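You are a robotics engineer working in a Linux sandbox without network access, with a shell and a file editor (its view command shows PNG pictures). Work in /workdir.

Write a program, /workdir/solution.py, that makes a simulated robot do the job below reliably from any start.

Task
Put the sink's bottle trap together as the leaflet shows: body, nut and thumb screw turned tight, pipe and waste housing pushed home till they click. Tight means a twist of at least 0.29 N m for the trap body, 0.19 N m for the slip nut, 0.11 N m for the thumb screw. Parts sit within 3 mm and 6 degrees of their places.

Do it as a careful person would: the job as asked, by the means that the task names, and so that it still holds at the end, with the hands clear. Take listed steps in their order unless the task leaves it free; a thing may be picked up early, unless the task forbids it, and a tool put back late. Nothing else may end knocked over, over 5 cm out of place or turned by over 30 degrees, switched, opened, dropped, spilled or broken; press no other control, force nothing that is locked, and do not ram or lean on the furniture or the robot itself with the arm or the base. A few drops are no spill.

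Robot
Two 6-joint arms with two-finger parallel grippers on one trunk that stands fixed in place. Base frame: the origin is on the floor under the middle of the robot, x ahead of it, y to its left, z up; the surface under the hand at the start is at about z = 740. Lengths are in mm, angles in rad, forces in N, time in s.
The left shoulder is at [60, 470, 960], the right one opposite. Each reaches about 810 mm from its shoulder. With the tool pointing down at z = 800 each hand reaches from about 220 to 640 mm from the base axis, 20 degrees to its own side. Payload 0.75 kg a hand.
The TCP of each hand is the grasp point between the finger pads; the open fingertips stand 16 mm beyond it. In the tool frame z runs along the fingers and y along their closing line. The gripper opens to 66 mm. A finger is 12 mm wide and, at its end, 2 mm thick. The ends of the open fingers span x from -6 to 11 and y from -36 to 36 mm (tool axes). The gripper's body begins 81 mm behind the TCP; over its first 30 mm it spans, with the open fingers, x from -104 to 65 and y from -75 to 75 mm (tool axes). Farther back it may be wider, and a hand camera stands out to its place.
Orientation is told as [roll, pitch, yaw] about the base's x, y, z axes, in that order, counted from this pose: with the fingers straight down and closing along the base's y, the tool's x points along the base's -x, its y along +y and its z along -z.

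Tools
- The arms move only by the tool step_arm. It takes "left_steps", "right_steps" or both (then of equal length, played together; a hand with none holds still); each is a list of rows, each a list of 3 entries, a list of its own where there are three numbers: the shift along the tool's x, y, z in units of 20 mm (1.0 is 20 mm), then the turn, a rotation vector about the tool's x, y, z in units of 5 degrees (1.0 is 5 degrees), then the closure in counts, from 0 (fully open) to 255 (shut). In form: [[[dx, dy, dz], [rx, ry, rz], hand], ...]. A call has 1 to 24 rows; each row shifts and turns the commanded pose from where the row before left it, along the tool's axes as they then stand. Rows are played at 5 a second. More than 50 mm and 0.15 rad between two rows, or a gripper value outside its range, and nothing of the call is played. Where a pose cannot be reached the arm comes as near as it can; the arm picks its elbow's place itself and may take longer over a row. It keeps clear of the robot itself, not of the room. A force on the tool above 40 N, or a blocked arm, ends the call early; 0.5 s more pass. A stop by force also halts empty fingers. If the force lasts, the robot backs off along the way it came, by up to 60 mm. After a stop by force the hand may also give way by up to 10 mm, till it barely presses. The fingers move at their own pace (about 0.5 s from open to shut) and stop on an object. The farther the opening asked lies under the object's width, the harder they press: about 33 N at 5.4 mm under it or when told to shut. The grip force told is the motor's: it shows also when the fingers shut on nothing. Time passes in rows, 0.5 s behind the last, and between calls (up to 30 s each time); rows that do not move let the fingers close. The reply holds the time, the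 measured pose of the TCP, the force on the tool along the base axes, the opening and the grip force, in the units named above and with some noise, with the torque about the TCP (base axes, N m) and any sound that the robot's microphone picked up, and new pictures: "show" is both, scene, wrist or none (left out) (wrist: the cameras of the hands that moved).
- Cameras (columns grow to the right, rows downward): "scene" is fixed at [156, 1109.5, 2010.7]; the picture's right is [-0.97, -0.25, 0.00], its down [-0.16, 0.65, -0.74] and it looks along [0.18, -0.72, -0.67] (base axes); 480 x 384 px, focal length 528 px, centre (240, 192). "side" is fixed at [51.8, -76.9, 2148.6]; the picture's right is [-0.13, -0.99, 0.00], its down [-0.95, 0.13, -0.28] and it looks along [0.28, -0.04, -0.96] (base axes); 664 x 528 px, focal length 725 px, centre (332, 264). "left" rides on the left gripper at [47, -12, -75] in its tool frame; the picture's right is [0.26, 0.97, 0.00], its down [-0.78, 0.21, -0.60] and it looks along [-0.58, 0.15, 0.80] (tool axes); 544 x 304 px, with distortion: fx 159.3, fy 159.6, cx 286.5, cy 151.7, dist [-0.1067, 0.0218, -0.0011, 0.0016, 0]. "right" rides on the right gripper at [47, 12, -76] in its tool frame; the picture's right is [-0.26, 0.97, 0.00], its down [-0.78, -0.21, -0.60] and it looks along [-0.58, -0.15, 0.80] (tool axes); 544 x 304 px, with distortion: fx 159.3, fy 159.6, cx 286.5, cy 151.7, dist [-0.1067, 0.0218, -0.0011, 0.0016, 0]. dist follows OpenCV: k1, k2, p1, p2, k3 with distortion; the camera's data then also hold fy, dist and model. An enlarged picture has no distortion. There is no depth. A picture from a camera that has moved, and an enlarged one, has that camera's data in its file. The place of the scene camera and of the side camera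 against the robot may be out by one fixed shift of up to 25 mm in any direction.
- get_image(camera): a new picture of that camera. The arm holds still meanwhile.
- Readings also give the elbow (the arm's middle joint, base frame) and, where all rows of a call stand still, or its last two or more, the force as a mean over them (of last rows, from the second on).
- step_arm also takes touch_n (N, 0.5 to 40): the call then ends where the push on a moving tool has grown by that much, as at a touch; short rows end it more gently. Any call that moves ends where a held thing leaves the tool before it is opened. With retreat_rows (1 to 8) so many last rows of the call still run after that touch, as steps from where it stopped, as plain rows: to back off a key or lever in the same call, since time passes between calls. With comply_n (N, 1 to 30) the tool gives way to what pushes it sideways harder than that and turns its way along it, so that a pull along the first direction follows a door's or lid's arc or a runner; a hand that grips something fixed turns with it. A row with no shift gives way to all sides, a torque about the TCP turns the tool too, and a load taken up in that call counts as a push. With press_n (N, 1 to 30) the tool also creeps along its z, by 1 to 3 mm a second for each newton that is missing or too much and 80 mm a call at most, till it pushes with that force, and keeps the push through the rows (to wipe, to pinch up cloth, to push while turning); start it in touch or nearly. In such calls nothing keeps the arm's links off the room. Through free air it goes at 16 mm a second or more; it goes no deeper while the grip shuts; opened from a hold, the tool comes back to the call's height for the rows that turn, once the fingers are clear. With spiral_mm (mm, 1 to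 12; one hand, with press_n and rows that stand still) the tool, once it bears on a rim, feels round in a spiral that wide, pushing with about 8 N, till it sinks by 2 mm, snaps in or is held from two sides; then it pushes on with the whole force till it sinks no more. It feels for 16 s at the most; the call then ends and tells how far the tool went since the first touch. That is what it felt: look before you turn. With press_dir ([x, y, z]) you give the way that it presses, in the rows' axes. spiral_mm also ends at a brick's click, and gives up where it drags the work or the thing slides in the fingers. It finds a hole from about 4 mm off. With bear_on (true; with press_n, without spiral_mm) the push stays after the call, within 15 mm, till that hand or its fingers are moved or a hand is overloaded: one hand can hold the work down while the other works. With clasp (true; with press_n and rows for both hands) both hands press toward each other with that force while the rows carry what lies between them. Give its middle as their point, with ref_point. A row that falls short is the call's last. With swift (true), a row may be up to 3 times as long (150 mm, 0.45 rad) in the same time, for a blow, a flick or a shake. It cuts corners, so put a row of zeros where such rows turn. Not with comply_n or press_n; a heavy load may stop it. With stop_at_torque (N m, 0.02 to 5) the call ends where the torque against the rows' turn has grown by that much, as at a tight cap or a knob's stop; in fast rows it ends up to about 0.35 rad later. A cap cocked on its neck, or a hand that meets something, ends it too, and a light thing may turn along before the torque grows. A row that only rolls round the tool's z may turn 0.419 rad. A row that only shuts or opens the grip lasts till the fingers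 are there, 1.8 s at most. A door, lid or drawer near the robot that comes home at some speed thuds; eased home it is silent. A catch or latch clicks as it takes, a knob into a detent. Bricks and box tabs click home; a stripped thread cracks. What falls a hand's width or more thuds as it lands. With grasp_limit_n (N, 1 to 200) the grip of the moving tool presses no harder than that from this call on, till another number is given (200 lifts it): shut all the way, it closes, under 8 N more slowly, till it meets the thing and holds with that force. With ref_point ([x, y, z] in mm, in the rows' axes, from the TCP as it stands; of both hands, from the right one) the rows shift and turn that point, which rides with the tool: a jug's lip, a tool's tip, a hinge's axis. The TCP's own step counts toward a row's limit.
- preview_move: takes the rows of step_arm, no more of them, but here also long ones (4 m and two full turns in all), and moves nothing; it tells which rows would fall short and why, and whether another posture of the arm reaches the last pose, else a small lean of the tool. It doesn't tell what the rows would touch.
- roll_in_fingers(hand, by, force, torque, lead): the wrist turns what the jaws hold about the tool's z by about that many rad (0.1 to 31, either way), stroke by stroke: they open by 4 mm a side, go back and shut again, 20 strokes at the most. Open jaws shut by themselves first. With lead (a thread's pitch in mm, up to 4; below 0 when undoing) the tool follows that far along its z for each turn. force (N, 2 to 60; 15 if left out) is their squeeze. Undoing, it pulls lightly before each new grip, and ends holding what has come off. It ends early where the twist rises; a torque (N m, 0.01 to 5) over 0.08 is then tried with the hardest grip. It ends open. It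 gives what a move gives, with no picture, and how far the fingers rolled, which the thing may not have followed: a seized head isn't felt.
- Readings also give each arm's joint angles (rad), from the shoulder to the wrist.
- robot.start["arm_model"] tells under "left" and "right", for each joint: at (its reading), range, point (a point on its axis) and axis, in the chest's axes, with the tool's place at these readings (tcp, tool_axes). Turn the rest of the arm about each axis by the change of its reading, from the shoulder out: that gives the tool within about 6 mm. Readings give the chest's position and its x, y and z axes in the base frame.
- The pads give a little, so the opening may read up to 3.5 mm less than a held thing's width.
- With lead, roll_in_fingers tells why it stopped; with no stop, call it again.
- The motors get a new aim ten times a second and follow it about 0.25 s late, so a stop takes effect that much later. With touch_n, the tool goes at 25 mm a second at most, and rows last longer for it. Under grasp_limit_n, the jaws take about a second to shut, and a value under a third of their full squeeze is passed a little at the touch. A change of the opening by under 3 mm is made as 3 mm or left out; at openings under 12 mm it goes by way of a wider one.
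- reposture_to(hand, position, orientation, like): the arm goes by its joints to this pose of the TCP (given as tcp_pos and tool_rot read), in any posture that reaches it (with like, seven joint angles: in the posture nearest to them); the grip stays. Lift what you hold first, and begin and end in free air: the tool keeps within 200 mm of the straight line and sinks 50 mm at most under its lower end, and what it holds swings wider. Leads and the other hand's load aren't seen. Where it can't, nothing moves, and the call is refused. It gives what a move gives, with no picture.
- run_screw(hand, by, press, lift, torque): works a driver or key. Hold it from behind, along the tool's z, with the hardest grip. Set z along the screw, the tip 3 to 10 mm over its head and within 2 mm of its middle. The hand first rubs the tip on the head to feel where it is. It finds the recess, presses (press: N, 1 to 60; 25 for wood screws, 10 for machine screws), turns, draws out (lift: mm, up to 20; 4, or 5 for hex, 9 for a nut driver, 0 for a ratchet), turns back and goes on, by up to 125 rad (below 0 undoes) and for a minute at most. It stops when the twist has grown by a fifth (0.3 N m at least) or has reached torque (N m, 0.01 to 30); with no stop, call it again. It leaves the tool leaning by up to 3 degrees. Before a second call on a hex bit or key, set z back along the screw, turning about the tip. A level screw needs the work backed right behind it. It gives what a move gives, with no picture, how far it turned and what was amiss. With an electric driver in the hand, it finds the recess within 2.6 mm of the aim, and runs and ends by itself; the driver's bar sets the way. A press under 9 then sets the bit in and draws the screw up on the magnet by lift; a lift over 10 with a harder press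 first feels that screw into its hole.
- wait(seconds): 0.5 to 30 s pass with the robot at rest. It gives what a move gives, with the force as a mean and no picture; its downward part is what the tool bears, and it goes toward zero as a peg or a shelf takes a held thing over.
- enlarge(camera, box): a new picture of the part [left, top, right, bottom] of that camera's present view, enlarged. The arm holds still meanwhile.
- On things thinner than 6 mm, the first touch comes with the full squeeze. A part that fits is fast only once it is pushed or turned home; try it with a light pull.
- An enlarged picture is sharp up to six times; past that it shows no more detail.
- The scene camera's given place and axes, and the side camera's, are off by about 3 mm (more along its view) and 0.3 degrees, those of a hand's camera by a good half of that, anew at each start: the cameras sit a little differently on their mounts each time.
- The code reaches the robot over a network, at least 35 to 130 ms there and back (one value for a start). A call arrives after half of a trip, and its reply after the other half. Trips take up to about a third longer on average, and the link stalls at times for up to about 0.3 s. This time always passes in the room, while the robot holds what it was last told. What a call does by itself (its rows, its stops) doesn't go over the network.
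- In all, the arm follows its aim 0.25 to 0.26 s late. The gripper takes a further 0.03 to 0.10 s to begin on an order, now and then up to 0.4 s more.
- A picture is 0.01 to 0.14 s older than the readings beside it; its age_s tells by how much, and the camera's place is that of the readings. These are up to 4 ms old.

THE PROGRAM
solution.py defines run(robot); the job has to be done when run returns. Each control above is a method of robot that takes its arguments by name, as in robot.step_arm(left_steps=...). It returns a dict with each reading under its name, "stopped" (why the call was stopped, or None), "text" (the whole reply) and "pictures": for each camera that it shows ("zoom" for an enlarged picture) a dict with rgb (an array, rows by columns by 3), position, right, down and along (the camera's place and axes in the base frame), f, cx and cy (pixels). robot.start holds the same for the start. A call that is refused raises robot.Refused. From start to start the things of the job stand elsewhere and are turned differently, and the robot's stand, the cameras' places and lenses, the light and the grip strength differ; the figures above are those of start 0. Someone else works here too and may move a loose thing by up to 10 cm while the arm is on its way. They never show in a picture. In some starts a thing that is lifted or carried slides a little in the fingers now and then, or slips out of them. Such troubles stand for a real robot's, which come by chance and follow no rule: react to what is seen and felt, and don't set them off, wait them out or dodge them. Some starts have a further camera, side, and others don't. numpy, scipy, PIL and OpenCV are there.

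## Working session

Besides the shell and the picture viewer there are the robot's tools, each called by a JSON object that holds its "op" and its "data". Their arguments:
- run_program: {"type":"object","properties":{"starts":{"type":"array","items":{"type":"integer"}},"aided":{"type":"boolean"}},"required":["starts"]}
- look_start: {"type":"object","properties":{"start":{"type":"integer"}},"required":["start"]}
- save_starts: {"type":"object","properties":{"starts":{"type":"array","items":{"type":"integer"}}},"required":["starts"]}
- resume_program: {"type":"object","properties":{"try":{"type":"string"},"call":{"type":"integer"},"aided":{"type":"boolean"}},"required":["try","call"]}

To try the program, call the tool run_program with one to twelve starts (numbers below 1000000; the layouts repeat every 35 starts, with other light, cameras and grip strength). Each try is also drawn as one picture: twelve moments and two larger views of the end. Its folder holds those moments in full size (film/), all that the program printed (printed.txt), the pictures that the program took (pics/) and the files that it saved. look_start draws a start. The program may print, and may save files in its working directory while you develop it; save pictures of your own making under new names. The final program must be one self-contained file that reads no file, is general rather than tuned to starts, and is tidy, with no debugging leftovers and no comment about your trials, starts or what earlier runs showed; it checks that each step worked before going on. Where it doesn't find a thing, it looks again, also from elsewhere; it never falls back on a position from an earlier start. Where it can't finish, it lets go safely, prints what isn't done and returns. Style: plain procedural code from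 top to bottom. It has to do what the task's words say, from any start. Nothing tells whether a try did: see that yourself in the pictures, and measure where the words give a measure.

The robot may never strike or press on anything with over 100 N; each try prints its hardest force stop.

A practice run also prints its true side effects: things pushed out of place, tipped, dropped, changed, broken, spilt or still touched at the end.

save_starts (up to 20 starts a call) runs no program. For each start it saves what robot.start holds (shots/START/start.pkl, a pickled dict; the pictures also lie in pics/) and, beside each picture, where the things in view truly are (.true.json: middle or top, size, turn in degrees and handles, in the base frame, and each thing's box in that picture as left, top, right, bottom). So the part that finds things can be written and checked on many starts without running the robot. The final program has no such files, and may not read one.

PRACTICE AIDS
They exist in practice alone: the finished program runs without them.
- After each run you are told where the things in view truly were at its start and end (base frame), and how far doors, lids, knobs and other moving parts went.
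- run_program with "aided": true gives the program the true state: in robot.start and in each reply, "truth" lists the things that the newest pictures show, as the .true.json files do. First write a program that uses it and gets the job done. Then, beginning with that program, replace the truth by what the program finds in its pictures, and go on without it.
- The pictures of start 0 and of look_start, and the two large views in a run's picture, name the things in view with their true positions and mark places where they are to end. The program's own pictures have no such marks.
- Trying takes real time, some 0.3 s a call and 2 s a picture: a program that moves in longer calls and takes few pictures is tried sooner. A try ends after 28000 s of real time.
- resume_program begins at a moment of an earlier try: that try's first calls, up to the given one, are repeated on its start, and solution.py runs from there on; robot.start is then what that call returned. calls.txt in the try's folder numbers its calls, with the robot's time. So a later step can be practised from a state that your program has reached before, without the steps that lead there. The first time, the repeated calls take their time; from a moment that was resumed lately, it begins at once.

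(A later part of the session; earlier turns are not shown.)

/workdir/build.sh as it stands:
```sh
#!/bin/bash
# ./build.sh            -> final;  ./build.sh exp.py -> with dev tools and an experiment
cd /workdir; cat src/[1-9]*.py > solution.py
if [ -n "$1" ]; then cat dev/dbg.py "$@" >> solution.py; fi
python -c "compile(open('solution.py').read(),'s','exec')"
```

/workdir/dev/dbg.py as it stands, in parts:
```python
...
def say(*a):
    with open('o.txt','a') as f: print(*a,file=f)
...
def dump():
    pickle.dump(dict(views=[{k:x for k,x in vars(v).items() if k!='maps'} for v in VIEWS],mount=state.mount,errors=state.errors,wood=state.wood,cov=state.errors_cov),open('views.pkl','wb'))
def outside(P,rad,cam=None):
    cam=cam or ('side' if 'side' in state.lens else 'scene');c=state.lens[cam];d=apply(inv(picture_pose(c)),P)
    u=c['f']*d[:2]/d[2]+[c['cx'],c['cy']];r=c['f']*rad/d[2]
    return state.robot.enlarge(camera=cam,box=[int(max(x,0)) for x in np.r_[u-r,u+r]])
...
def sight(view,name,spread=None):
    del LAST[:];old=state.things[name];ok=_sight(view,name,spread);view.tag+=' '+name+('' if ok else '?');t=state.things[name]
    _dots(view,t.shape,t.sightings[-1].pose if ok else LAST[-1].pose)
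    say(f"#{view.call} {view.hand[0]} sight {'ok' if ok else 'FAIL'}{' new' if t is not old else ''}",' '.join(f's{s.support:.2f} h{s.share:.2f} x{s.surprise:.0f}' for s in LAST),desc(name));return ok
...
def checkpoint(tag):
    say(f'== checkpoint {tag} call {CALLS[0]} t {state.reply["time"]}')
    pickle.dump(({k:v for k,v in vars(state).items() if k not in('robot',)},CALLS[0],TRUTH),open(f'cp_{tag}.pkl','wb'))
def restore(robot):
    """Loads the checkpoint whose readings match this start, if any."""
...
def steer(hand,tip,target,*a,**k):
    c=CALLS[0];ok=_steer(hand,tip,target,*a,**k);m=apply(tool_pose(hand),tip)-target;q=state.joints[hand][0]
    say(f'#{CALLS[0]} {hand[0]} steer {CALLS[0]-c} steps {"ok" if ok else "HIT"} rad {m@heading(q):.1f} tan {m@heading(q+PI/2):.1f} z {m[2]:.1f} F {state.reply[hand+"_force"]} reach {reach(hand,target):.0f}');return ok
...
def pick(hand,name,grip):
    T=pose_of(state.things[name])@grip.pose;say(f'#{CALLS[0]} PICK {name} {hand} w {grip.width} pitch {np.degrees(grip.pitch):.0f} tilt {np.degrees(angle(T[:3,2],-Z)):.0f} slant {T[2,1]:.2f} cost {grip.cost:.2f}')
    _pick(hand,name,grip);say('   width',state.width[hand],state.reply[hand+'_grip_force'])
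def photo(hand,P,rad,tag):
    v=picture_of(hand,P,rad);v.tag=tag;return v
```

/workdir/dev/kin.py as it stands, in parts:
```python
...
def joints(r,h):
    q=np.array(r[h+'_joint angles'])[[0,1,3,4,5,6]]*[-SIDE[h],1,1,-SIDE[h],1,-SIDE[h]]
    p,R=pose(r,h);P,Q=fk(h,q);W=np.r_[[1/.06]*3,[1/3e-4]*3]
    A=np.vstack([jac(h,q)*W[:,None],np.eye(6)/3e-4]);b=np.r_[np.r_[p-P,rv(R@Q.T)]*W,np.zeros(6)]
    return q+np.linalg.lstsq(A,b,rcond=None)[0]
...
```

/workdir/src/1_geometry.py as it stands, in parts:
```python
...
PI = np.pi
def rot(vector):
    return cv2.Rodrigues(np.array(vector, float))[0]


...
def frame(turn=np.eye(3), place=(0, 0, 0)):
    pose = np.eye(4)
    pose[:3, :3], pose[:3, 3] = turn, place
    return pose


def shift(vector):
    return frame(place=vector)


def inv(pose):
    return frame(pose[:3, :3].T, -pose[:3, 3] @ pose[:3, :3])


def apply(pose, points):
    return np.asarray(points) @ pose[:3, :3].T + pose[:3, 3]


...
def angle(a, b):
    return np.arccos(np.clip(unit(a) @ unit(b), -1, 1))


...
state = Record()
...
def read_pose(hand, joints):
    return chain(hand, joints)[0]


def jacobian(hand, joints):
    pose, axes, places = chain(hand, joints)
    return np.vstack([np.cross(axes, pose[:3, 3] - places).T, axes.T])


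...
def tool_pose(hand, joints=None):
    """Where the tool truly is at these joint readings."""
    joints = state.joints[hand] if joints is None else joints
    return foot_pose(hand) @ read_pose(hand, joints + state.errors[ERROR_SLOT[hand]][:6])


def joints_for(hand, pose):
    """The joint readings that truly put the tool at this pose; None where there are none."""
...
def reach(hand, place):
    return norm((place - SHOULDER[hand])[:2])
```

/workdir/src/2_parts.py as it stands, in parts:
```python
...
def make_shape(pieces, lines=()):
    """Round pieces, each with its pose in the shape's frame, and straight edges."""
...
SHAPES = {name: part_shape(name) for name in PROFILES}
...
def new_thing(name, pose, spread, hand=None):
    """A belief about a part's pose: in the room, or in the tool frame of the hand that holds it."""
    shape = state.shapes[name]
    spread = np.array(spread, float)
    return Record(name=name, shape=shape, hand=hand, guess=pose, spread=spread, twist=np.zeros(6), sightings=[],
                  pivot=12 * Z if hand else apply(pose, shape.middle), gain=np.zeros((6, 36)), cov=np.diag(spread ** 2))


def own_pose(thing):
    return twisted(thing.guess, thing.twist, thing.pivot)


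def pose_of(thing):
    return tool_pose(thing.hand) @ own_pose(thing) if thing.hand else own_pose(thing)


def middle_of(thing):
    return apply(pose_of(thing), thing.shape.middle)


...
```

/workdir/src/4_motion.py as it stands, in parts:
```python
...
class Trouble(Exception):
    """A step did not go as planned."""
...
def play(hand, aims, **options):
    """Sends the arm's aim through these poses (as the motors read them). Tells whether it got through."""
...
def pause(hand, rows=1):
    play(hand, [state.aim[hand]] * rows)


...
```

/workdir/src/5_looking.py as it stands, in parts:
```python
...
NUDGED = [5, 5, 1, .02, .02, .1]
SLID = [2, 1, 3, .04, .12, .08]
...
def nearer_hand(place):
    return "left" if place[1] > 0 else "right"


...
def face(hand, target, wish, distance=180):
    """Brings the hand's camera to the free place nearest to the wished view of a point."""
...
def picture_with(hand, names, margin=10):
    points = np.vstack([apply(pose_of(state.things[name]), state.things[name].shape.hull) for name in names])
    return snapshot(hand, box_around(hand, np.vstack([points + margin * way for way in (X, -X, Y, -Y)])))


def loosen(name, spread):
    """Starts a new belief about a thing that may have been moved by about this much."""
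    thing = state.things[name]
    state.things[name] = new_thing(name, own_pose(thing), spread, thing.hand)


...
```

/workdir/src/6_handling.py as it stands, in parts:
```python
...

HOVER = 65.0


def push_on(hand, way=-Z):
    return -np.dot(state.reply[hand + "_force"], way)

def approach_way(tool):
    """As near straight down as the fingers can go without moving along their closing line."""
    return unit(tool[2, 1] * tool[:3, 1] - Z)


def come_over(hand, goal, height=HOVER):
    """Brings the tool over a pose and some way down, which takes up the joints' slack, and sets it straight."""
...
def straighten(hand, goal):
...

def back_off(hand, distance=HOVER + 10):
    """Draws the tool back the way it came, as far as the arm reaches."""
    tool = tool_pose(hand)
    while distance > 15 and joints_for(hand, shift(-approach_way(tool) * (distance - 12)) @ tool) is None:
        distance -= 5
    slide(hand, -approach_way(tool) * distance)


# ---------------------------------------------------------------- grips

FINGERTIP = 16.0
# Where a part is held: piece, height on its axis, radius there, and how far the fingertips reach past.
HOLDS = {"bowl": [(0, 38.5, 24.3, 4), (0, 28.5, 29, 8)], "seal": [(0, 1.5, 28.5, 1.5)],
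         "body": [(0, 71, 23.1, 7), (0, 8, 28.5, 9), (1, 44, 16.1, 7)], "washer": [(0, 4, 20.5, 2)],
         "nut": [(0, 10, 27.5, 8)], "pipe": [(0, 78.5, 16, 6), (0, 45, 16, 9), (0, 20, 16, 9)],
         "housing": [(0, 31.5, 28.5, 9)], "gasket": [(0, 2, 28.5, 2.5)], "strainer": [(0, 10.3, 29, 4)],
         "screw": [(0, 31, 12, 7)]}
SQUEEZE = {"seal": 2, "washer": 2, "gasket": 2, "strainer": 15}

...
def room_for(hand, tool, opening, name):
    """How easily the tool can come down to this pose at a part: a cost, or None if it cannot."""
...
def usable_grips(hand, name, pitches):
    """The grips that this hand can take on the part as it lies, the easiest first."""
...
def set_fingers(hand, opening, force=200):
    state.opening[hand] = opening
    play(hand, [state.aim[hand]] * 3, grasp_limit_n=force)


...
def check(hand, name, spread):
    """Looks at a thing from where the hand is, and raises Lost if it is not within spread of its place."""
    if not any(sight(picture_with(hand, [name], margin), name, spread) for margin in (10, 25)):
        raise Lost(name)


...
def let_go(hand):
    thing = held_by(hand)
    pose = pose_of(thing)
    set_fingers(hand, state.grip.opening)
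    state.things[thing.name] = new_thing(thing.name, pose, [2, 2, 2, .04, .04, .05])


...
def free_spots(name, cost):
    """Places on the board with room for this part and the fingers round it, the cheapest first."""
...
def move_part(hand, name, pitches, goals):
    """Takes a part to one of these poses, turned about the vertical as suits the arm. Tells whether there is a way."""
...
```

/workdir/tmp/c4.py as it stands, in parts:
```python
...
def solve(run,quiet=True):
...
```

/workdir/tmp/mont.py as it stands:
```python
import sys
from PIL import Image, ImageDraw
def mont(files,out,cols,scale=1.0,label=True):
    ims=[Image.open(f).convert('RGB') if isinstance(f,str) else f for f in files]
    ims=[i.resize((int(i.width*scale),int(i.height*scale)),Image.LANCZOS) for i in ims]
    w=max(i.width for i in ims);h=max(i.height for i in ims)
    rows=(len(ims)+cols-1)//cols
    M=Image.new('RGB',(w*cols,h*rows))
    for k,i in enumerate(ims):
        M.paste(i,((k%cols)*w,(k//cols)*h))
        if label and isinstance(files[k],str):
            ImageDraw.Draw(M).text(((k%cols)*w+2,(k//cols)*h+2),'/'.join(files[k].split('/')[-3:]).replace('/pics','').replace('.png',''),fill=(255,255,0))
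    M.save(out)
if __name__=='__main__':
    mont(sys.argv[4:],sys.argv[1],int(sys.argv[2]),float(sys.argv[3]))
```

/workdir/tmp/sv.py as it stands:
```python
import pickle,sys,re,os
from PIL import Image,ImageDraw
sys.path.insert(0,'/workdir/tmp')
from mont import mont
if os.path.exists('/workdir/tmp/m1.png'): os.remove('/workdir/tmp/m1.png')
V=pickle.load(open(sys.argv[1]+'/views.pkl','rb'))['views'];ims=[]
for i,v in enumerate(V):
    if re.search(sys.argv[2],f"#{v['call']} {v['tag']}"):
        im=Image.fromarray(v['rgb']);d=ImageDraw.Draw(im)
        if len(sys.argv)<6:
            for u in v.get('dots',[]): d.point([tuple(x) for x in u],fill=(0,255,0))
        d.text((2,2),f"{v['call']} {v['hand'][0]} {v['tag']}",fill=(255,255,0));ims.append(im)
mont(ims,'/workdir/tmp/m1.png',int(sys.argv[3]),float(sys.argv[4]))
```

```bash
cd /workdir && cat runs/018_start0/o.txt; cut -c1-150 runs/018_start0/moves.txt; python tmp/sv.py runs/018_start0 '.' 4 0.65 raw
```

```text
restored /workdir/runs/017_start0/cp_bowl.pkl
#143 l sight ok s0.82 h1.00 x1 s0.82 h1.00 x0 seal at [394.2 -17.7 761.6] tilt 0.2
#153 l steer 10 steps ok rad 0.5 tan -0.3 z -0.8 F [-10.2, 15.6, 1.9] reach 592
#154 l sight ok s0.81 h1.00 x1 s0.82 h1.00 x0 seal at [394.2 -17.7 761.7] tilt 0.2
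#163 l steer 9 steps ok rad 0.4 tan -0.0 z -1.5 F [-10.1, 15.1, 2.1] reach 592
#168 l sight ok s0.79 h0.88 x6 s0.79 h0.88 x0 seal at [394.2 -17.7 761.7] tilt 0.1
#170 l sight ok s0.79 h0.88 x2 s0.79 h0.88 x0 seal at [394.2 -17.7 761.7] tilt 0.3
#172 l sight ok s0.79 h0.87 x2 s0.79 h0.88 x0 seal at [394.3 -17.7 761.7] tilt 0.4
#174 l sight ok s0.79 h0.87 x2 s0.79 h0.87 x0 seal at [394.3 -17.7 761.7] tilt 0.5
#176 l sight ok s0.80 h0.88 x3 s0.80 h0.88 x0 seal at [394.3 -17.7 761.7] tilt 0.5
   !! 182 step_arm stopped in row 1 (left hand): the held thing left the tool; the commanded pose is now the measured one ['stopped in row 1 (left hand): the held thing left the tool; the commanded pose is now the measured one']
138  r 22 r215.4 t-54.0 z1119.2 F 5 1 4.1 Mz 0.0 w 66.0 0.0 q6 -0.01 lag -8 0 5 3 -11 -12 
139  l 23 r591.5 t-533.2 z843.5 F -17 -1 0.1 Mz 0.09 w 66.0 0.1 q6 -0.40 lag 0 -2 -5 0 10 0 
140  l 3 r594.9 t-533.3 z827.1 F 2 -0 2.2 Mz 0.03 w 66.0 0.0 q6 -0.40 lag 0 1 -30 -1 18 4 
141  l 3 r590.6 t-532.6 z819.4 F -8 0 1.2 Mz 0.02 w 66.0 0.1 q6 -0.40 lag -1 4 -21 3 15 5 
142  l 3 r592.4 t-533.5 z812.4 F 8 -0 0.2 Mz -0.02 w 66.0 0.0 q6 -0.40 lag -1 17 -33 0 18 2 
144  l 1 r591.8 t-533.3 z809.0 F -8 0 -0.2 Mz -0.02 w 66.0 0.0 q6 -0.40 lag -1 13 -24 0 13 2 
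145  l 1 r593.0 t-533.3 z809.0 F 7 -0 2.1 Mz 0.0 w 66.0 0.0 q6 -0.40 lag -1 7 -21 0 10 2 
146  l 1 r591.2 t-533.5 z802.9 F 10 1 -0.3 Mz 0.03 w 66.0 0.1 q6 -0.40 lag -1 8 -14 0 6 3 
147  l 1 r591.2 t-533.5 z802.8 F 1 0 -0.1 Mz -0.02 w 66.0 0.1 q6 -0.40 lag -2 3 -8 1 6 2 
148  l 1 r591.8 t-533.5 z802.7 F -2 1 1.3 Mz -0.02 w 66.0 0.1 q6 -0.40 lag -2 -2 -2 1 3 2 
149  l 1 r592.0 t-533.5 z802.7 F -8 0 1.1 Mz -0.04 w 66.0 0.0 q6 -0.40 lag -3 -6 -1 1 3 2 
150  l 1 r592.1 t-533.3 z802.5 F -11 1 1.9 Mz -0.03 w 66.0 0.1 q6 -0.40 lag -3 -8 -1 1 5 2 
151  l 1 r592.3 t-533.3 z801.1 F -12 0 2.1 Mz 0.0 w 66.0 0.1 q6 -0.40 lag -3 -7 -1 1 5 2 
152  l 1 r592.0 t-533.4 z798.9 F -16 1 1.2 Mz -0.03 w 66.0 0.0 q6 -0.40 lag -3 -4 -6 2 9 2 
153  l 1 r592.7 t-533.4 z796.9 F -19 0 1.9 Mz -0.03 w 66.0 0.1 q6 -0.40 lag -3 2 -16 2 13 1 
155  l 1 r595.0 t-533.3 z796.0 F 2 -0 2.7 Mz -0.01 w 66.0 0.1 q6 -0.40 lag -3 0 -27 1 14 2 
156  l 1 r591.7 t-533.4 z785.7 F 8 -0 -0.5 Mz -0.04 w 66.0 0.0 q6 -0.40 lag -3 5 -19 1 10 3 
157  l 1 r591.1 t-533.3 z784.4 F -4 0 1.1 Mz -0.02 w 66.0 0.0 q6 -0.40 lag -3 -1 -10 1 9 3 
158  l 1 r591.6 t-533.4 z783.6 F -11 -0 3.2 Mz -0.06 w 66.0 0.1 q6 -0.40 lag -3 -8 -2 1 5 2 
159  l 1 r591.8 t-533.3 z782.1 F -8 1 2.9 Mz -0.05 w 66.0 0.2 q6 -0.40 lag -3 -12 4 1 2 2 
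160  l 1 r591.5 t-533.3 z778.8 F -17 0 1.2 Mz -0.05 w 66.0 0.0 q6 -0.40 lag -3 -5 -3 1 8 2 
161  l 1 r591.3 t-533.2 z776.7 F -18 1 2.3 Mz -0.04 w 66.0 0.0 q6 -0.40 lag -3 -6 2 1 6 2 
162  l 1 r592.0 t-533.2 z776.7 F -13 1 1.7 Mz -0.05 w 66.0 0.1 q6 -0.40 lag -3 -10 5 2 4 2 
163  l 1 r592.6 t-533.2 z774.2 F -18 0 2.1 Mz -0.01 w 66.0 0.0 q6 -0.40 lag -3 -3 -4 2 6 2 
164  l 1 r592.7 t-533.1 z774.3 F -17 -1 2.6 Mz -0.05 w 66.0 0.0 q6 -0.40 lag -3 -3 -4 2 6 2 
165  l 1 r592.8 t-533.1 z774.3 F -17 0 2.0 Mz -0.06 w 66.0 0.2 q6 -0.40 lag -3 -2 -5 2 6 2 
166  l 1 r592.8 t-533.1 z774.3 F -15 1 2.1 Mz -0.03 w 66.0 0.0 q6 -0.40 lag -3 -2 -5 2 6 2 
167  l 3 r592.7 t-532.9 z773.9 F -13 -0 1.3 Mz 0.03 w 56.0 4.1 q6 -0.41 lag -2 4 -17 2 15 2 grasp_limit_n=2 
169  l 3 r593.1 t-532.8 z773.7 F -12 0 0.3 Mz 0.0 w 56.0 3.4 q6 -0.41 lag -2 5 -19 2 15 2 grasp_limit_n=6 
171  l 3 r593.6 t-532.9 z773.3 F -2 -0 3.2 Mz 0.03 w 55.5 15.1 q6 -0.41 lag -3 5 -17 3 11 2 grasp_limit_n=15 
173  l 3 r593.6 t-532.8 z773.2 F 14 -1 2.5 Mz 0.05 w 55.2 31.3 q6 -0.41 lag -3 4 -16 3 10 2 grasp_limit_n=200 
175  l 3 r593.7 t-532.8 z772.9 F 13 0 2.8 Mz -0.03 w 55.8 5.4 q6 -0.41 lag -3 3 -14 3 7 2 grasp_limit_n=4 
177  l 1 r593.7 t-532.8 z772.9 F 7 -0 -0.9 Mz 0.01 w 55.8 5.5 q6 -0.41 lag -3 9 -12 3 0 2 
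178  l 1 r592.1 t-532.8 z773.0 F 9 -0 -1.5 Mz 0.03 w 55.8 5.7 q6 -0.41 lag -3 14 -9 3 0 1 
179  l 1 r591.1 t-532.7 z773.5 F -2 0 -3.9 Mz 0.05 w 55.8 5.9 q6 -0.41 lag -2 20 -9 3 -1 1 
180  l 1 r591.3 t-532.5 z776.3 F -0 -1 -4.2 Mz 0.04 w 56.0 5.7 q6 -0.40 lag -1 25 -15 2 2 2 
181  l 1 r591.0 t-532.2 z776.9 F 5 0 -5.7 Mz 0.03 w 55.8 5.2 q6 -0.40 lag -1 30 -13 1 -3 3 
182  l 1 r590.1 t-531.8 z787.1 F 8 -1 -0.7 Mz 0.0 w 40.5 0.1 q6 -0.40 lag 0 21 -16 0 13 3 ['stopped in row 1 (left hand): the held thing left the tool
183  l 1 r587.6 t-531.8 z784.7 F -7 0 -2.1 Mz 0.04 w 40.5 0.0 q6 -0.40 lag 0 6 10 -1 -4 0 
184  l 1 r586.6 t-531.8 z785.6 F -5 -1 -2.4 Mz 0.02 w 40.5 0.0 q6 -0.40 lag 0 9 13 -1 -6 -1 
```

View /workdir/tmp/m1.png

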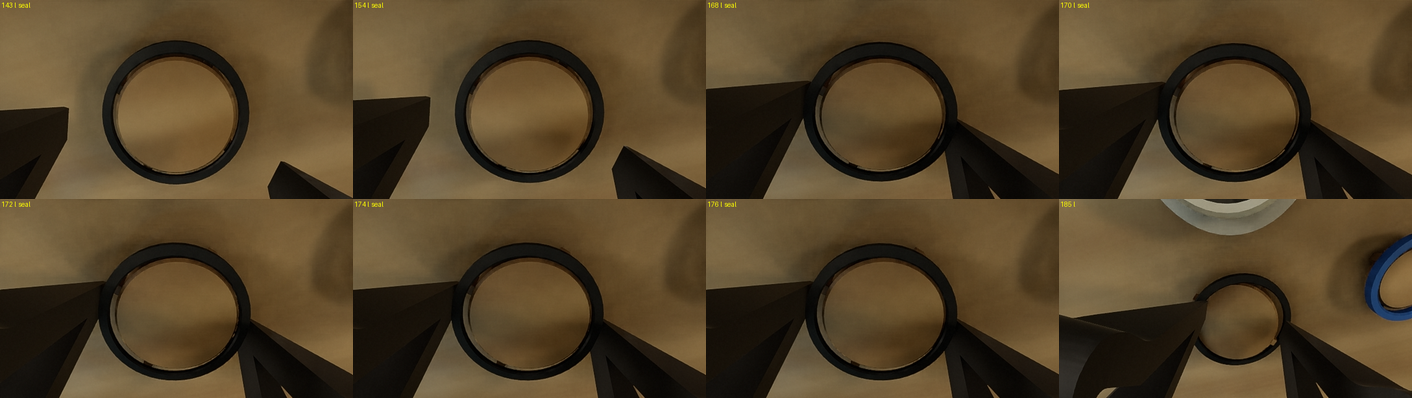

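```bash
cd /workdir
python - <<'E'
s=open('src/6_handling.py').read()
i=s.index('def back_off');j=s.index('# ---------------------------------------------------------------- grips')
s=s[:i]+'''def back_off(hand, distance=HOVER):
    """Draws the tool straight back the way it came, as far as the arm reaches."""
    tool = tool_pose(hand)
    heights = [height for height in (0, 0, 2, 5, 9, 14, *range(21, 200, 10)) if height < distance] + [distance]
    path = [joints_for(hand, shift(-approach_way(tool) * height) @ tool) for height in heights]
    path = [state.joints[hand]] + [joints for joints in path[1:] if joints is not None]
    rates = [np.linalg.solve(jacobian(hand, joints), np.r_[-approach_way(tool), 0, 0, 0]) for joints in path]
    play(hand, [read_pose(hand, joints - SAG + SLACK * np.tanh(rate / .0003)) for joints, rate in zip(path, rates)])


'''+s[j:]
s=s.replace("HOVER = 65.0\n","HOVER = 65.0\n# How far each joint sags, and how far friction lets it trail its aim.\nSAG = np.array([0, .01, 0, 0, 0, 0])\nSLACK = np.array([.004, .014, .007, .003, .004, .003])\n")
s=s.replace('''SQUEEZE = {"seal": 2, "washer": 2, "gasket": 2, "strainer": 15}''','''SQUEEZE = {"seal": 18, "washer": 18, "gasket": 18}''').replace("(0, 1.5, 28.5, 1.5)","(0, 1.5, 28.5, 2)")
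open('src/6_handling.py','w').write(s)
E
cat > src/7_steps.py <<'E'
# ---------------------------------------------------------------- putting the trap together

AXIAL = [0.0]
SLANTED = np.radians([0, 15, -15, 30, -30, 45, -45, 55, -55, 65, -65])
ANY_WAY = np.radians(range(-165, 181, 15))


def stack_pose():
    """The upright pose of the bowl with all that is on it so far."""
    pose = pose_of(state.things["bowl"])
    return frame(rot(np.cross(pose[:3, 2], Z)) @ pose[:3, :3], pose[:3, 3])


def bring_over(hand, name, roll=0.0):
    """Holds the part over the stack, on its axis, with the wrist's roll near this value."""
    top = state.shapes["bowl"].height
    held = own_pose(state.things[name])
    options = []
    for yaw in np.arange(24) * PI / 12:
        place = stack_pose() @ frame(rot(Z * yaw), Z * (top - 8))
        cost = room_for(hand, place @ inv(held), state.grip.opening, "bowl")
        if cost is not None:
            options.append((cost + abs(joints_for(hand, place @ inv(held))[5] - roll), place))
    if not options:
        raise Trouble(f"the {name} cannot be brought over the trap")
    place = min(options, key=lambda option: option[0])[1]
    come_over(hand, place @ inv(held))
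    view = picture_with(hand, [name, "bowl"])
    for thing, spread in ((name, SLID), ("bowl", NUDGED)):
        sight(view, thing, spread)
    straighten(hand, place @ inv(own_pose(state.things[name])))


def lower(hand, name, height, bear=4):
    """Steers the held part's foot down the stack's axis toward this height. Gives the height it got to."""
    foot = own_pose(state.things[name])[:3, 3]
    stack = pose_of(state.things["bowl"])
    steer(hand, foot, apply(stack, Z * height), bear=bear)
    return apply(inv(stack) @ tool_pose(hand), foot)[2]


def seat_of(hand, name):
    """Looks at the part on the stack from above and from the side: its pose in the bowl's frame."""
    for side in (False, True):
        if side:
            face(hand, middle_of(state.things[name]), (1.0, 1.05, 0), 190)
        view = picture_with(hand, [name, "bowl"])
        for thing in ("bowl", name):
            sight(view, thing, [4, 4, 4, .1, .1, .2])
    return inv(pose_of(state.things["bowl"])) @ pose_of(state.things[name])


def add_to_stack(name, seat):
    upright = frame(rot(Z * np.arctan2(seat[1, 0], seat[0, 0])), Z * seat[2, 3])
    pieces = [(profile, upright @ pose) for profile, pose in state.things.pop(name).shape.pieces]
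    state.shapes["bowl"] = make_shape(state.shapes["bowl"].pieces + pieces)
    loosen("bowl", [1, 1, .5, .005, .005, .05])


E
cat > dev/e2.py <<'E'
def S(seat): return f'seat {seat[:3,3].round(1)} tilt {np.degrees(angle(seat[:3,2],Z)):.1f}'
def run(robot):
    try:
        restore(robot);hand='left';name='seal';state.holds=dict(HOLDS)
        pick(hand,name,usable_grips(hand,name,AXIAL)[0])
        bring_over(hand,name)
        say('height',lower(hand,name,32));outside(middle_of(state.things['bowl']),60,'scene')
        let_go(hand);back_off(hand);seat=seat_of(hand,name);say(S(seat));add_to_stack(name,seat)
        pause(hand);checkpoint('seal')
        name='body';hand=nearer_hand(middle_of(state.things[name]));P=middle_of(state.things[name])
        spots=free_spots(name,lambda p:3*max(0,reach(hand,p)-500)+.2*norm(p-P))
        say(spots,move_part(hand,name,SLANTED,[shift(p) for p in spots]))
        pause(hand);checkpoint('bodyup')
    except Exception: say(traceback.format_exc());print('EXC')
    finally: dump()
E
./build.sh dev/e2.py
```

```text
(no output)
```

{"op": "resume_program", "data": {"try": "017_start0", "call": 137}}

```text
start 0: the program ran to its end; ended at 281 s after 30 calls; force stops 0; side effects: none; picture: runs/019_start0/film.png
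truly, at the start (base frame, mm): trap bowl middle [441.0, -137.0, 773.0], turned -108.0 degrees; bowl seal middle [396.0, -16.0, 763.0], turned -90.0 degrees; pipe washer middle [396.0, 74.0, 765.0], turned -90.0 degrees; waste gasket middle [397.0, -276.0, 764.0], turned -90.0 degrees; waste strainer middle [350.0, -445.0, 758.0], turned -138.0 degrees; trap body middle [540.0, -26.0, 777.0], turned 26.0 degrees; slip nut middle [563.0, 165.0, 761.0], turned 123.0 degrees; inlet pipe middle [547.0, -156.0, 770.0], turned 149.0 degrees; waste housing middle [552.0, -381.0, 771.0], turned 104.0 degrees; thumb screw middle [532.0, -473.0, 764.0], turned -20.0 degrees; trap board middle [456.0, -146.0, 754.0], turned -90.0 degrees
truly, at the end (base frame, mm): trap bowl middle [325.0, 3.0, 773.0], turned -128.0 degrees; bowl seal middle [399.0, -25.0, 762.0], turned -70.0 degrees; pipe washer middle [396.0, 74.0, 765.0], turned -90.0 degrees; waste gasket middle [397.0, -276.0, 764.0], turned -90.0 degrees; waste strainer middle [350.0, -445.0, 758.0], turned -138.0 degrees; trap body middle [541.0, -25.0, 777.0], turned 26.0 degrees; slip nut middle [563.0, 165.0, 761.0], turned 123.0 degrees; inlet pipe middle [547.0, -156.0, 770.0], turned 149.0 degrees; waste housing middle [552.0, -381.0, 771.0], turned 104.0 degrees; thumb screw middle [533.0, -473.0, 764.0], turned -19.0 degrees; trap board middle [456.0, -146.0, 754.0], turned -90.0 degrees; trap leaflet middle [819.0, 33.0, 873.0], turned -102.0 degrees
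EXC
```

```bash
cd /workdir && cat runs/019_start0/o.txt;  python tmp/sv.py runs/019_start0 '.' 4 0.6
```

```text
restored /workdir/runs/017_start0/cp_bowl.pkl
#137 PICK seal left w 57.0 pitch 0 tilt 0 slant 0.00 cost 0.15
#143 l sight ok s0.81 h1.00 x1 s0.81 h1.00 x0 seal at [394.1 -17.7 761.7] tilt 0.1
#153 l steer 10 steps ok rad 1.4 tan -0.5 z 0.5 F [-5.5, 9.0, 0.8] reach 592
#154 l sight ok s0.81 h1.00 x0 s0.81 h1.00 x0 seal at [394.1 -17.7 761.7] tilt 0.2
#163 l steer 9 steps ok rad 0.5 tan -0.7 z -0.0 F [-5.3, 9.5, 2.0] reach 592
   !! 165 step_arm stopped in row 4 (left hand): the held thing left the tool; the commanded pose is now the measured one ['stopped in row 4 (left hand): the held thing left the tool; the commanded pose is now the measured one']
#166 l sight FAIL s0.56 h0.78 x30 s0.56 h0.78 x30 seal at [396.  -19.9 774.5] tilt 0.2 in hand [ 1.6  0.6 14.5] axis [ -0.   -0.  -57.3]
#167 l sight FAIL s0.68 h0.83 x31 s0.68 h0.83 x31 seal at [396.  -19.9 774.5] tilt 0.2 in hand [ 1.6  0.6 14.5] axis [ -0.   -0.  -57.3]
Traceback (most recent call last):
  File "solution.py", line 1472, in run
    pick(hand,name,usable_grips(hand,name,AXIAL)[0])
    ~~~~^^^^^^^^^^^^^^^^^^^^^^^^^^^^^^^^^^^^^^^^^^^^
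  File "solution.py", line 1465, in pick
    _pick(hand,name,grip);say('   width',state.width[hand],state.reply[hand+'_grip_force'])
    ~~~~~^^^^^^^^^^^^^^^^
  File "solution.py", line 1274, in pick
    check(hand, name, SLID)
    ~~~~~^^^^^^^^^^^^^^^^^^
  File "solution.py", line 1255, in check
    raise Lost(name)
<run_path>.Lost: the seal is not where it was
```

View /workdir/tmp/m1.png

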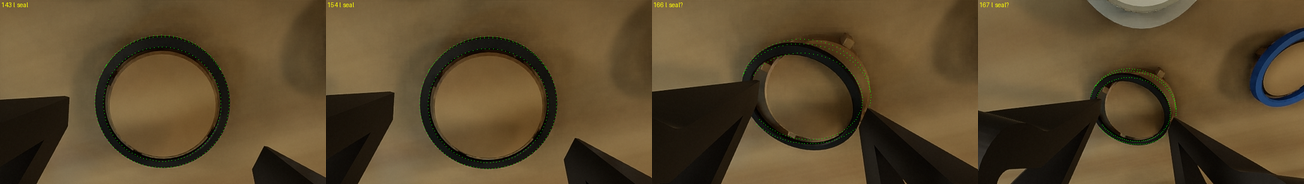

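```bash
cd /workdir && tail -3 runs/019_start0/moves.txt | cut -c1-140; cat > dev/e3.py <<'E'
def run(robot):
    try:
        restore(robot);state.holds=dict(HOLDS)
        for hand,name in(('left','washer'),('right','gasket'),('left','seal')):
            grip=usable_grips(hand,name,[0])[0];state.grip=grip;state.opening[hand]=grip.opening
            pad = Z * (FINGERTIP - grip.bite)
            come_over(hand, pose_of(state.things[name]) @ grip.pose)
            check(hand, name, NUDGED)
            goal = pose_of(state.things[name]) @ grip.pose
            steer(hand, pad, apply(goal, pad))
            set_fingers(hand,grip.width-12,18);P=middle_of(state.things[name])
            for i in range(4):
                photo(hand,P+Z*4*i,42,name);back_off(hand,4)
            set_fingers(hand,66);back_off(hand)
    except Exception: say(traceback.format_exc());print('EXC')
    finally: dump()
E
./build.sh dev/e3.py
```

```text
163  l 1 r592.6 t-533.9 z777.2 F -11 1 2.0 Mz -0.06 w 66.0 0.1 q6 -0.41 lag -2 5 -26 -1 21 -2 
164  l 3 r592.9 t-533.5 z776.2 F 11 0 4.2 Mz 0.06 w 55.2 15.3 q6 -0.41 lag -2 4 -22 0 15 -1 grasp_limit_n=18 
165  l 12 r595.5 t-533.5 z788.7 F -16 -1 0.8 Mz 0.01 w 45.5 0.1 q6 -0.41 lag 0 67 65 2 -124 -3 ['stopped in row 4 (left hand): the held thin
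```

{"op": "resume_program", "data": {"try": "017_start0", "call": 137}}

```text
start 0: the program ran to its end; ended at 334 s after 77 calls; force stops 0; side effects: none; picture: runs/020_start0/film.png
truly, at the start (base frame, mm): trap bowl middle [441.0, -137.0, 773.0], turned -108.0 degrees; bowl seal middle [396.0, -16.0, 763.0], turned -90.0 degrees; pipe washer middle [396.0, 74.0, 765.0], turned -90.0 degrees; waste gasket middle [397.0, -276.0, 764.0], turned -90.0 degrees; waste strainer middle [350.0, -445.0, 758.0], turned -138.0 degrees; trap body middle [540.0, -26.0, 777.0], turned 26.0 degrees; slip nut middle [563.0, 165.0, 761.0], turned 123.0 degrees; inlet pipe middle [547.0, -156.0, 770.0], turned 149.0 degrees; waste housing middle [552.0, -381.0, 771.0], turned 104.0 degrees; thumb screw middle [532.0, -473.0, 764.0], turned -20.0 degrees; trap board middle [456.0, -146.0, 754.0], turned -90.0 degrees
truly, at the end (base frame, mm): trap bowl middle [325.0, 3.0, 773.0], turned -128.0 degrees; bowl seal middle [396.0, -18.0, 763.0], turned -92.0 degrees; pipe washer middle [395.0, 72.0, 765.0], turned -89.0 degrees; waste gasket middle [400.0, -280.0, 763.0], turned -87.0 degrees; waste strainer middle [350.0, -445.0, 758.0], turned -138.0 degrees; trap body middle [541.0, -25.0, 777.0], turned 26.0 degrees; slip nut middle [562.0, 165.0, 761.0], turned 123.0 degrees; inlet pipe middle [547.0, -156.0, 770.0], turned 149.0 degrees; waste housing middle [552.0, -381.0, 771.0], turned 104.0 degrees; thumb screw middle [533.0, -472.0, 764.0], turned -19.0 degrees; trap board middle [456.0, -146.0, 754.0], turned -90.0 degrees; trap leaflet middle [819.0, 33.0, 873.0], turned -102.0 degrees
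```

```bash
cd /workdir && cat runs/020_start0/o.txt; grep -v 'w 66.0\|w 59\.\|w 58\.' runs/020_start0/moves.txt | cut -c1-150;  python tmp/sv.py runs/020_start0 '\d (washer|gasket|seal)' 4 0.65
```

```text
restored /workdir/runs/017_start0/cp_bowl.pkl
#142 l sight ok s0.85 h1.00 x0 s0.85 h1.00 x0 washer at [394.4  71.9 762. ] tilt 0.1
#152 l steer 10 steps ok rad -1.6 tan -0.3 z 0.2 F [-4.5, 5.3, 2.9] reach 521
#167 r sight ok s0.80 h1.00 x0 s0.81 h1.00 x0 gasket at [ 393.6 -278.   762. ] tilt 0.4
#178 r steer 11 steps ok rad -1.3 tan 0.5 z -0.6 F [-5.4, -3.2, 2.4] reach 386
   !! 181 step_arm stopped in row 4 (right hand): the held thing left the tool; the commanded pose is now the measured one ['stopped in row 4 (right hand): the held thing left the tool; the commanded pose is now the measured one']
#192 l sight ok s0.82 h1.00 x1 s0.82 h1.00 x0 seal at [393.9 -17.6 761.6] tilt 0.1
#203 l steer 11 steps ok rad 0.0 tan -0.4 z -1.0 F [4.3, -5.5, 0.0] reach 592
   !! 206 step_arm stopped in row 4 (left hand): the held thing left the tool; the commanded pose is now the measured one ['stopped in row 4 (left hand): the held thing left the tool; the commanded pose is now the measured one']
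153  l 3 r520.4 t-480.3 z780.9 F -3 1 2.4 Mz -0.01 w 20.5 4.6 q6 0.90 lag -1 -8 -6 2 7 0 grasp_limit_n=18 
155  l 4 r521.4 t-480.8 z789.0 F 5 -1 -3.6 Mz 0.02 w 29.8 0.1 q6 0.90 lag 0 17 5 -2 3 -2 
157  l 4 r521.7 t-481.3 z795.7 F -0 -1 -5.0 Mz 0.05 w 29.8 0.1 q6 0.90 lag 0 20 5 -1 4 -1 
159  l 4 r522.2 t-481.4 z802.8 F 1 0 -4.7 Mz 0.01 w 29.8 0.1 q6 0.90 lag -1 17 10 0 -1 0 
161  l 4 r523.3 t-481.4 z809.2 F 2 -1 -5.4 Mz 0.05 w 29.8 0.1 q6 0.90 lag 0 21 5 -1 1 0 
162  l 3 r523.9 t-481.6 z811.5 F -1 0 -4.3 Mz 0.03 w 65.8 0.1 q6 0.90 lag 0 21 -3 -2 11 1 grasp_limit_n=200 
163  l 12 r523.8 t-481.4 z878.8 F 0 -0 -4.2 Mz -0.01 w 65.8 0.0 q6 0.90 lag 0 18 9 0 -2 2 
179  r 3 r384.9 t287.2 z776.1 F -6 -0 1.0 Mz 0.07 w 55.5 15.8 q6 -0.19 lag 1 -1 6 -4 0 2 grasp_limit_n=18 
181  r 4 r387.2 t286.1 z783.5 F -0 -0 -0.5 Mz -0.04 w 44.8 1.4 q6 -0.18 lag -3 16 3 -3 -7 2 ['stopped in row 4 (right hand): the held thing left the t
183  r 4 r387.2 t285.2 z790.9 F -1 0 -4.7 Mz -0.06 w 44.8 0.7 q6 -0.18 lag -2 16 5 -3 3 3 
185  r 4 r387.6 t285.2 z797.6 F -2 0 -4.4 Mz 0.04 w 44.8 0.8 q6 -0.18 lag -2 18 3 1 4 -2 
187  r 4 r388.4 t284.6 z804.6 F 1 -0 -4.9 Mz 0.01 w 44.8 0.3 q6 -0.18 lag -1 17 5 -3 -1 3 
188  r 3 r389.1 t283.9 z805.9 F 3 -1 -3.7 Mz 0.04 w 65.8 0.1 q6 -0.17 lag -1 13 5 -7 -3 6 grasp_limit_n=200 
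189  r 12 r387.4 t283.3 z874.3 F -1 -0 -3.7 Mz -0.05 w 65.8 0.1 q6 -0.17 lag -3 13 10 -4 4 3 
190  l 13 r590.6 t-531.4 z838.0 F -17 1 0.5 Mz -0.1 w 65.8 0.0 q6 -0.32 lag 4 8 -3 -2 7 4 
191  l 3 r592.8 t-531.3 z819.3 F 3 0 2.2 Mz -0.04 w 65.8 0.1 q6 -0.32 lag 4 13 -23 -2 13 7 
193  l 1 r593.1 t-531.2 z813.2 F 3 1 2.9 Mz -0.1 w 65.8 0.0 q6 -0.32 lag 6 15 -33 -1 17 7 
194  l 1 r590.1 t-532.2 z800.5 F 7 1 1.4 Mz -0.12 w 65.8 0.0 q6 -0.33 lag 6 13 -13 -2 7 5 
195  l 1 r589.8 t-533.3 z796.4 F -11 0 1.9 Mz -0.06 w 65.8 0.1 q6 -0.33 lag 5 1 5 -2 4 4 
196  l 1 r591.6 t-533.4 z790.2 F -18 1 1.6 Mz -0.07 w 65.8 0.1 q6 -0.33 lag 5 12 -12 -2 13 4 
197  l 1 r591.9 t-533.4 z786.9 F -16 0 1.6 Mz -0.03 w 65.8 0.1 q6 -0.33 lag 5 15 -18 -2 17 4 
198  l 1 r593.7 t-533.5 z784.8 F 5 -1 1.2 Mz -0.03 w 65.8 0.1 q6 -0.33 lag 4 13 -16 -1 8 5 
199  l 1 r593.0 t-533.7 z782.8 F -15 0 2.1 Mz -0.04 w 65.8 0.1 q6 -0.33 lag 4 20 -29 -2 19 5 
200  l 1 r593.5 t-533.7 z782.0 F 5 -0 1.7 Mz -0.06 w 65.8 0.0 q6 -0.33 lag 4 21 -34 -2 19 5 
201  l 1 r592.6 t-533.6 z779.0 F 6 -0 2.2 Mz -0.04 w 65.8 0.0 q6 -0.33 lag 4 23 -33 -2 18 5 
202  l 1 r592.6 t-533.7 z778.9 F 3 1 1.4 Mz -0.07 w 65.8 0.1 q6 -0.33 lag 4 24 -39 -2 23 5 
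203  l 1 r592.1 t-533.7 z776.1 F 7 0 0.0 Mz -0.02 w 65.8 0.0 q6 -0.33 lag 3 25 -37 -2 20 5 
204  l 3 r591.5 t-533.4 z775.9 F 15 -0 3.3 Mz -0.05 w 55.2 16.1 q6 -0.33 lag 4 22 -31 -2 19 5 grasp_limit_n=18 
206  l 4 r593.3 t-533.2 z784.1 F -14 -0 0.8 Mz 0.03 w 43.5 0.1 q6 -0.33 lag 0 39 -38 0 27 -1 ['stopped in row 4 (left hand): the held thing left the t
208  l 4 r594.8 t-533.3 z790.6 F 16 -0 -4.0 Mz -0.01 w 43.5 0.0 q6 -0.33 lag -1 14 20 1 -17 -1 
210  l 4 r596.0 t-533.3 z798.1 F 3 0 -3.2 Mz -0.02 w 43.5 0.2 q6 -0.33 lag -1 8 31 0 -20 -1 
212  l 4 r596.1 t-533.1 z803.3 F 11 -1 -4.1 Mz 0.0 w 43.5 0.0 q6 -0.33 lag 0 18 16 0 -9 0 
```

View /workdir/tmp/m1.png

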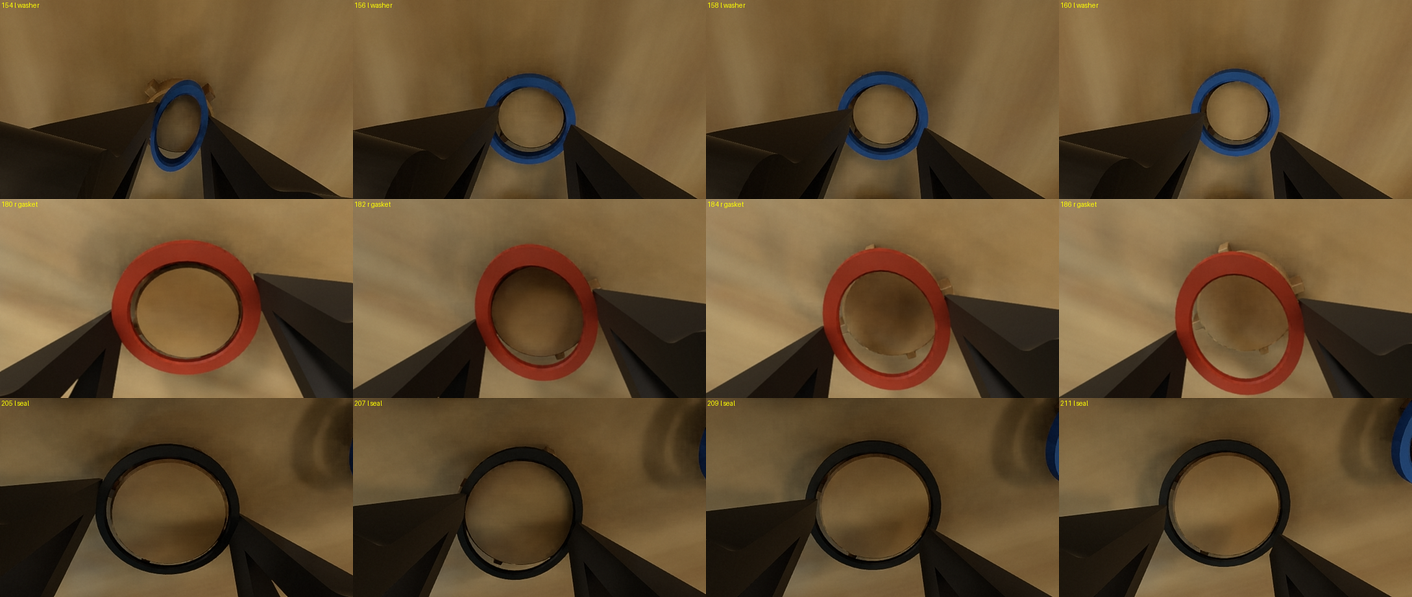

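```bash
cd /workdir && cat > dev/e3.py <<'E'
def run(robot):
    try:
        restore(robot);state.holds=dict(HOLDS)
        for hand,name in(('right','gasket'),('left','washer'),('left','seal')):
          try:
            for bite in (10,7,4.5,3):
                h=state.holds[name][0];state.holds[name]=[(0,SHAPES[name].height/2,h[2],bite)]
                grip=usable_grips(hand,name,[0])[0];state.grip=grip;state.opening[hand]=grip.opening
                pad = Z * (FINGERTIP - grip.bite)
                come_over(hand, pose_of(state.things[name]) @ grip.pose)
                check(hand, name, NUDGED);P0=pose_of(state.things[name])
                steer(hand, pad, apply(P0@grip.pose, pad))
                set_fingers(hand,grip.width-4,1.5)
                state.things[name] = new_thing(name, inv(tool_pose(hand)) @ P0, SLID, hand)
                back_off(hand,14);say('BITE',name,bite)
                for f in(1.5,4,10):
                    set_fingers(hand,grip.width-4,f);pause(hand,10);v=picture_with(hand,[name]);v.tag=f'{bite} {f}';sight(v,name,[2,2,3,.15,.15,.1]);say('   ',f,state.width[hand],state.reply[hand+'_grip_force'])
                    if abs(own_pose(state.things[name])[1,2])>.04: break
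                held=own_pose(state.things[name]);steer(hand,held[:3,3],P0[:3,3]+Z);let_go(hand);back_off(hand)
                state.things[name]=new_thing(name,P0,NUDGED)
          except Trouble as e: say(e);state.opening[hand]=66
    except Exception: say(traceback.format_exc());print('EXC')
    finally: dump()
E
./build.sh dev/e3.py
```

```text
(no output)
```

{"op": "resume_program", "data": {"try": "017_start0", "call": 137}}

```text
start 0: the program ran to its end; ended at 532 s after 257 calls; force stops 0; side effects: none; picture: runs/021_start0/film.png
truly, at the start (base frame, mm): trap bowl middle [441.0, -137.0, 773.0], turned -108.0 degrees; bowl seal middle [396.0, -16.0, 763.0], turned -90.0 degrees; pipe washer middle [396.0, 74.0, 765.0], turned -90.0 degrees; waste gasket middle [397.0, -276.0, 764.0], turned -90.0 degrees; waste strainer middle [350.0, -445.0, 758.0], turned -138.0 degrees; trap body middle [540.0, -26.0, 777.0], turned 26.0 degrees; slip nut middle [563.0, 165.0, 761.0], turned 123.0 degrees; inlet pipe middle [547.0, -156.0, 770.0], turned 149.0 degrees; waste housing middle [552.0, -381.0, 771.0], turned 104.0 degrees; thumb screw middle [532.0, -473.0, 764.0], turned -20.0 degrees; trap board middle [456.0, -146.0, 754.0], turned -90.0 degrees
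truly, at the end (base frame, mm): trap bowl middle [325.0, 3.0, 773.0], turned -128.0 degrees; bowl seal middle [400.0, -20.0, 763.0], turned -86.0 degrees; pipe washer middle [397.0, 74.0, 765.0], turned -82.0 degrees; waste gasket middle [401.0, -273.0, 763.0], turned -75.0 degrees; waste strainer middle [350.0, -445.0, 758.0], turned -138.0 degrees; trap body middle [541.0, -25.0, 777.0], turned 26.0 degrees; slip nut middle [563.0, 165.0, 761.0], turned 123.0 degrees; inlet pipe middle [547.0, -156.0, 770.0], turned 149.0 degrees; waste housing middle [552.0, -381.0, 771.0], turned 104.0 degrees; thumb screw middle [533.0, -471.0, 764.0], turned -20.0 degrees; trap board middle [456.0, -146.0, 754.0], turned -90.0 degrees; trap leaflet middle [819.0, 33.0, 873.0], turned -102.0 degrees
EXC
```

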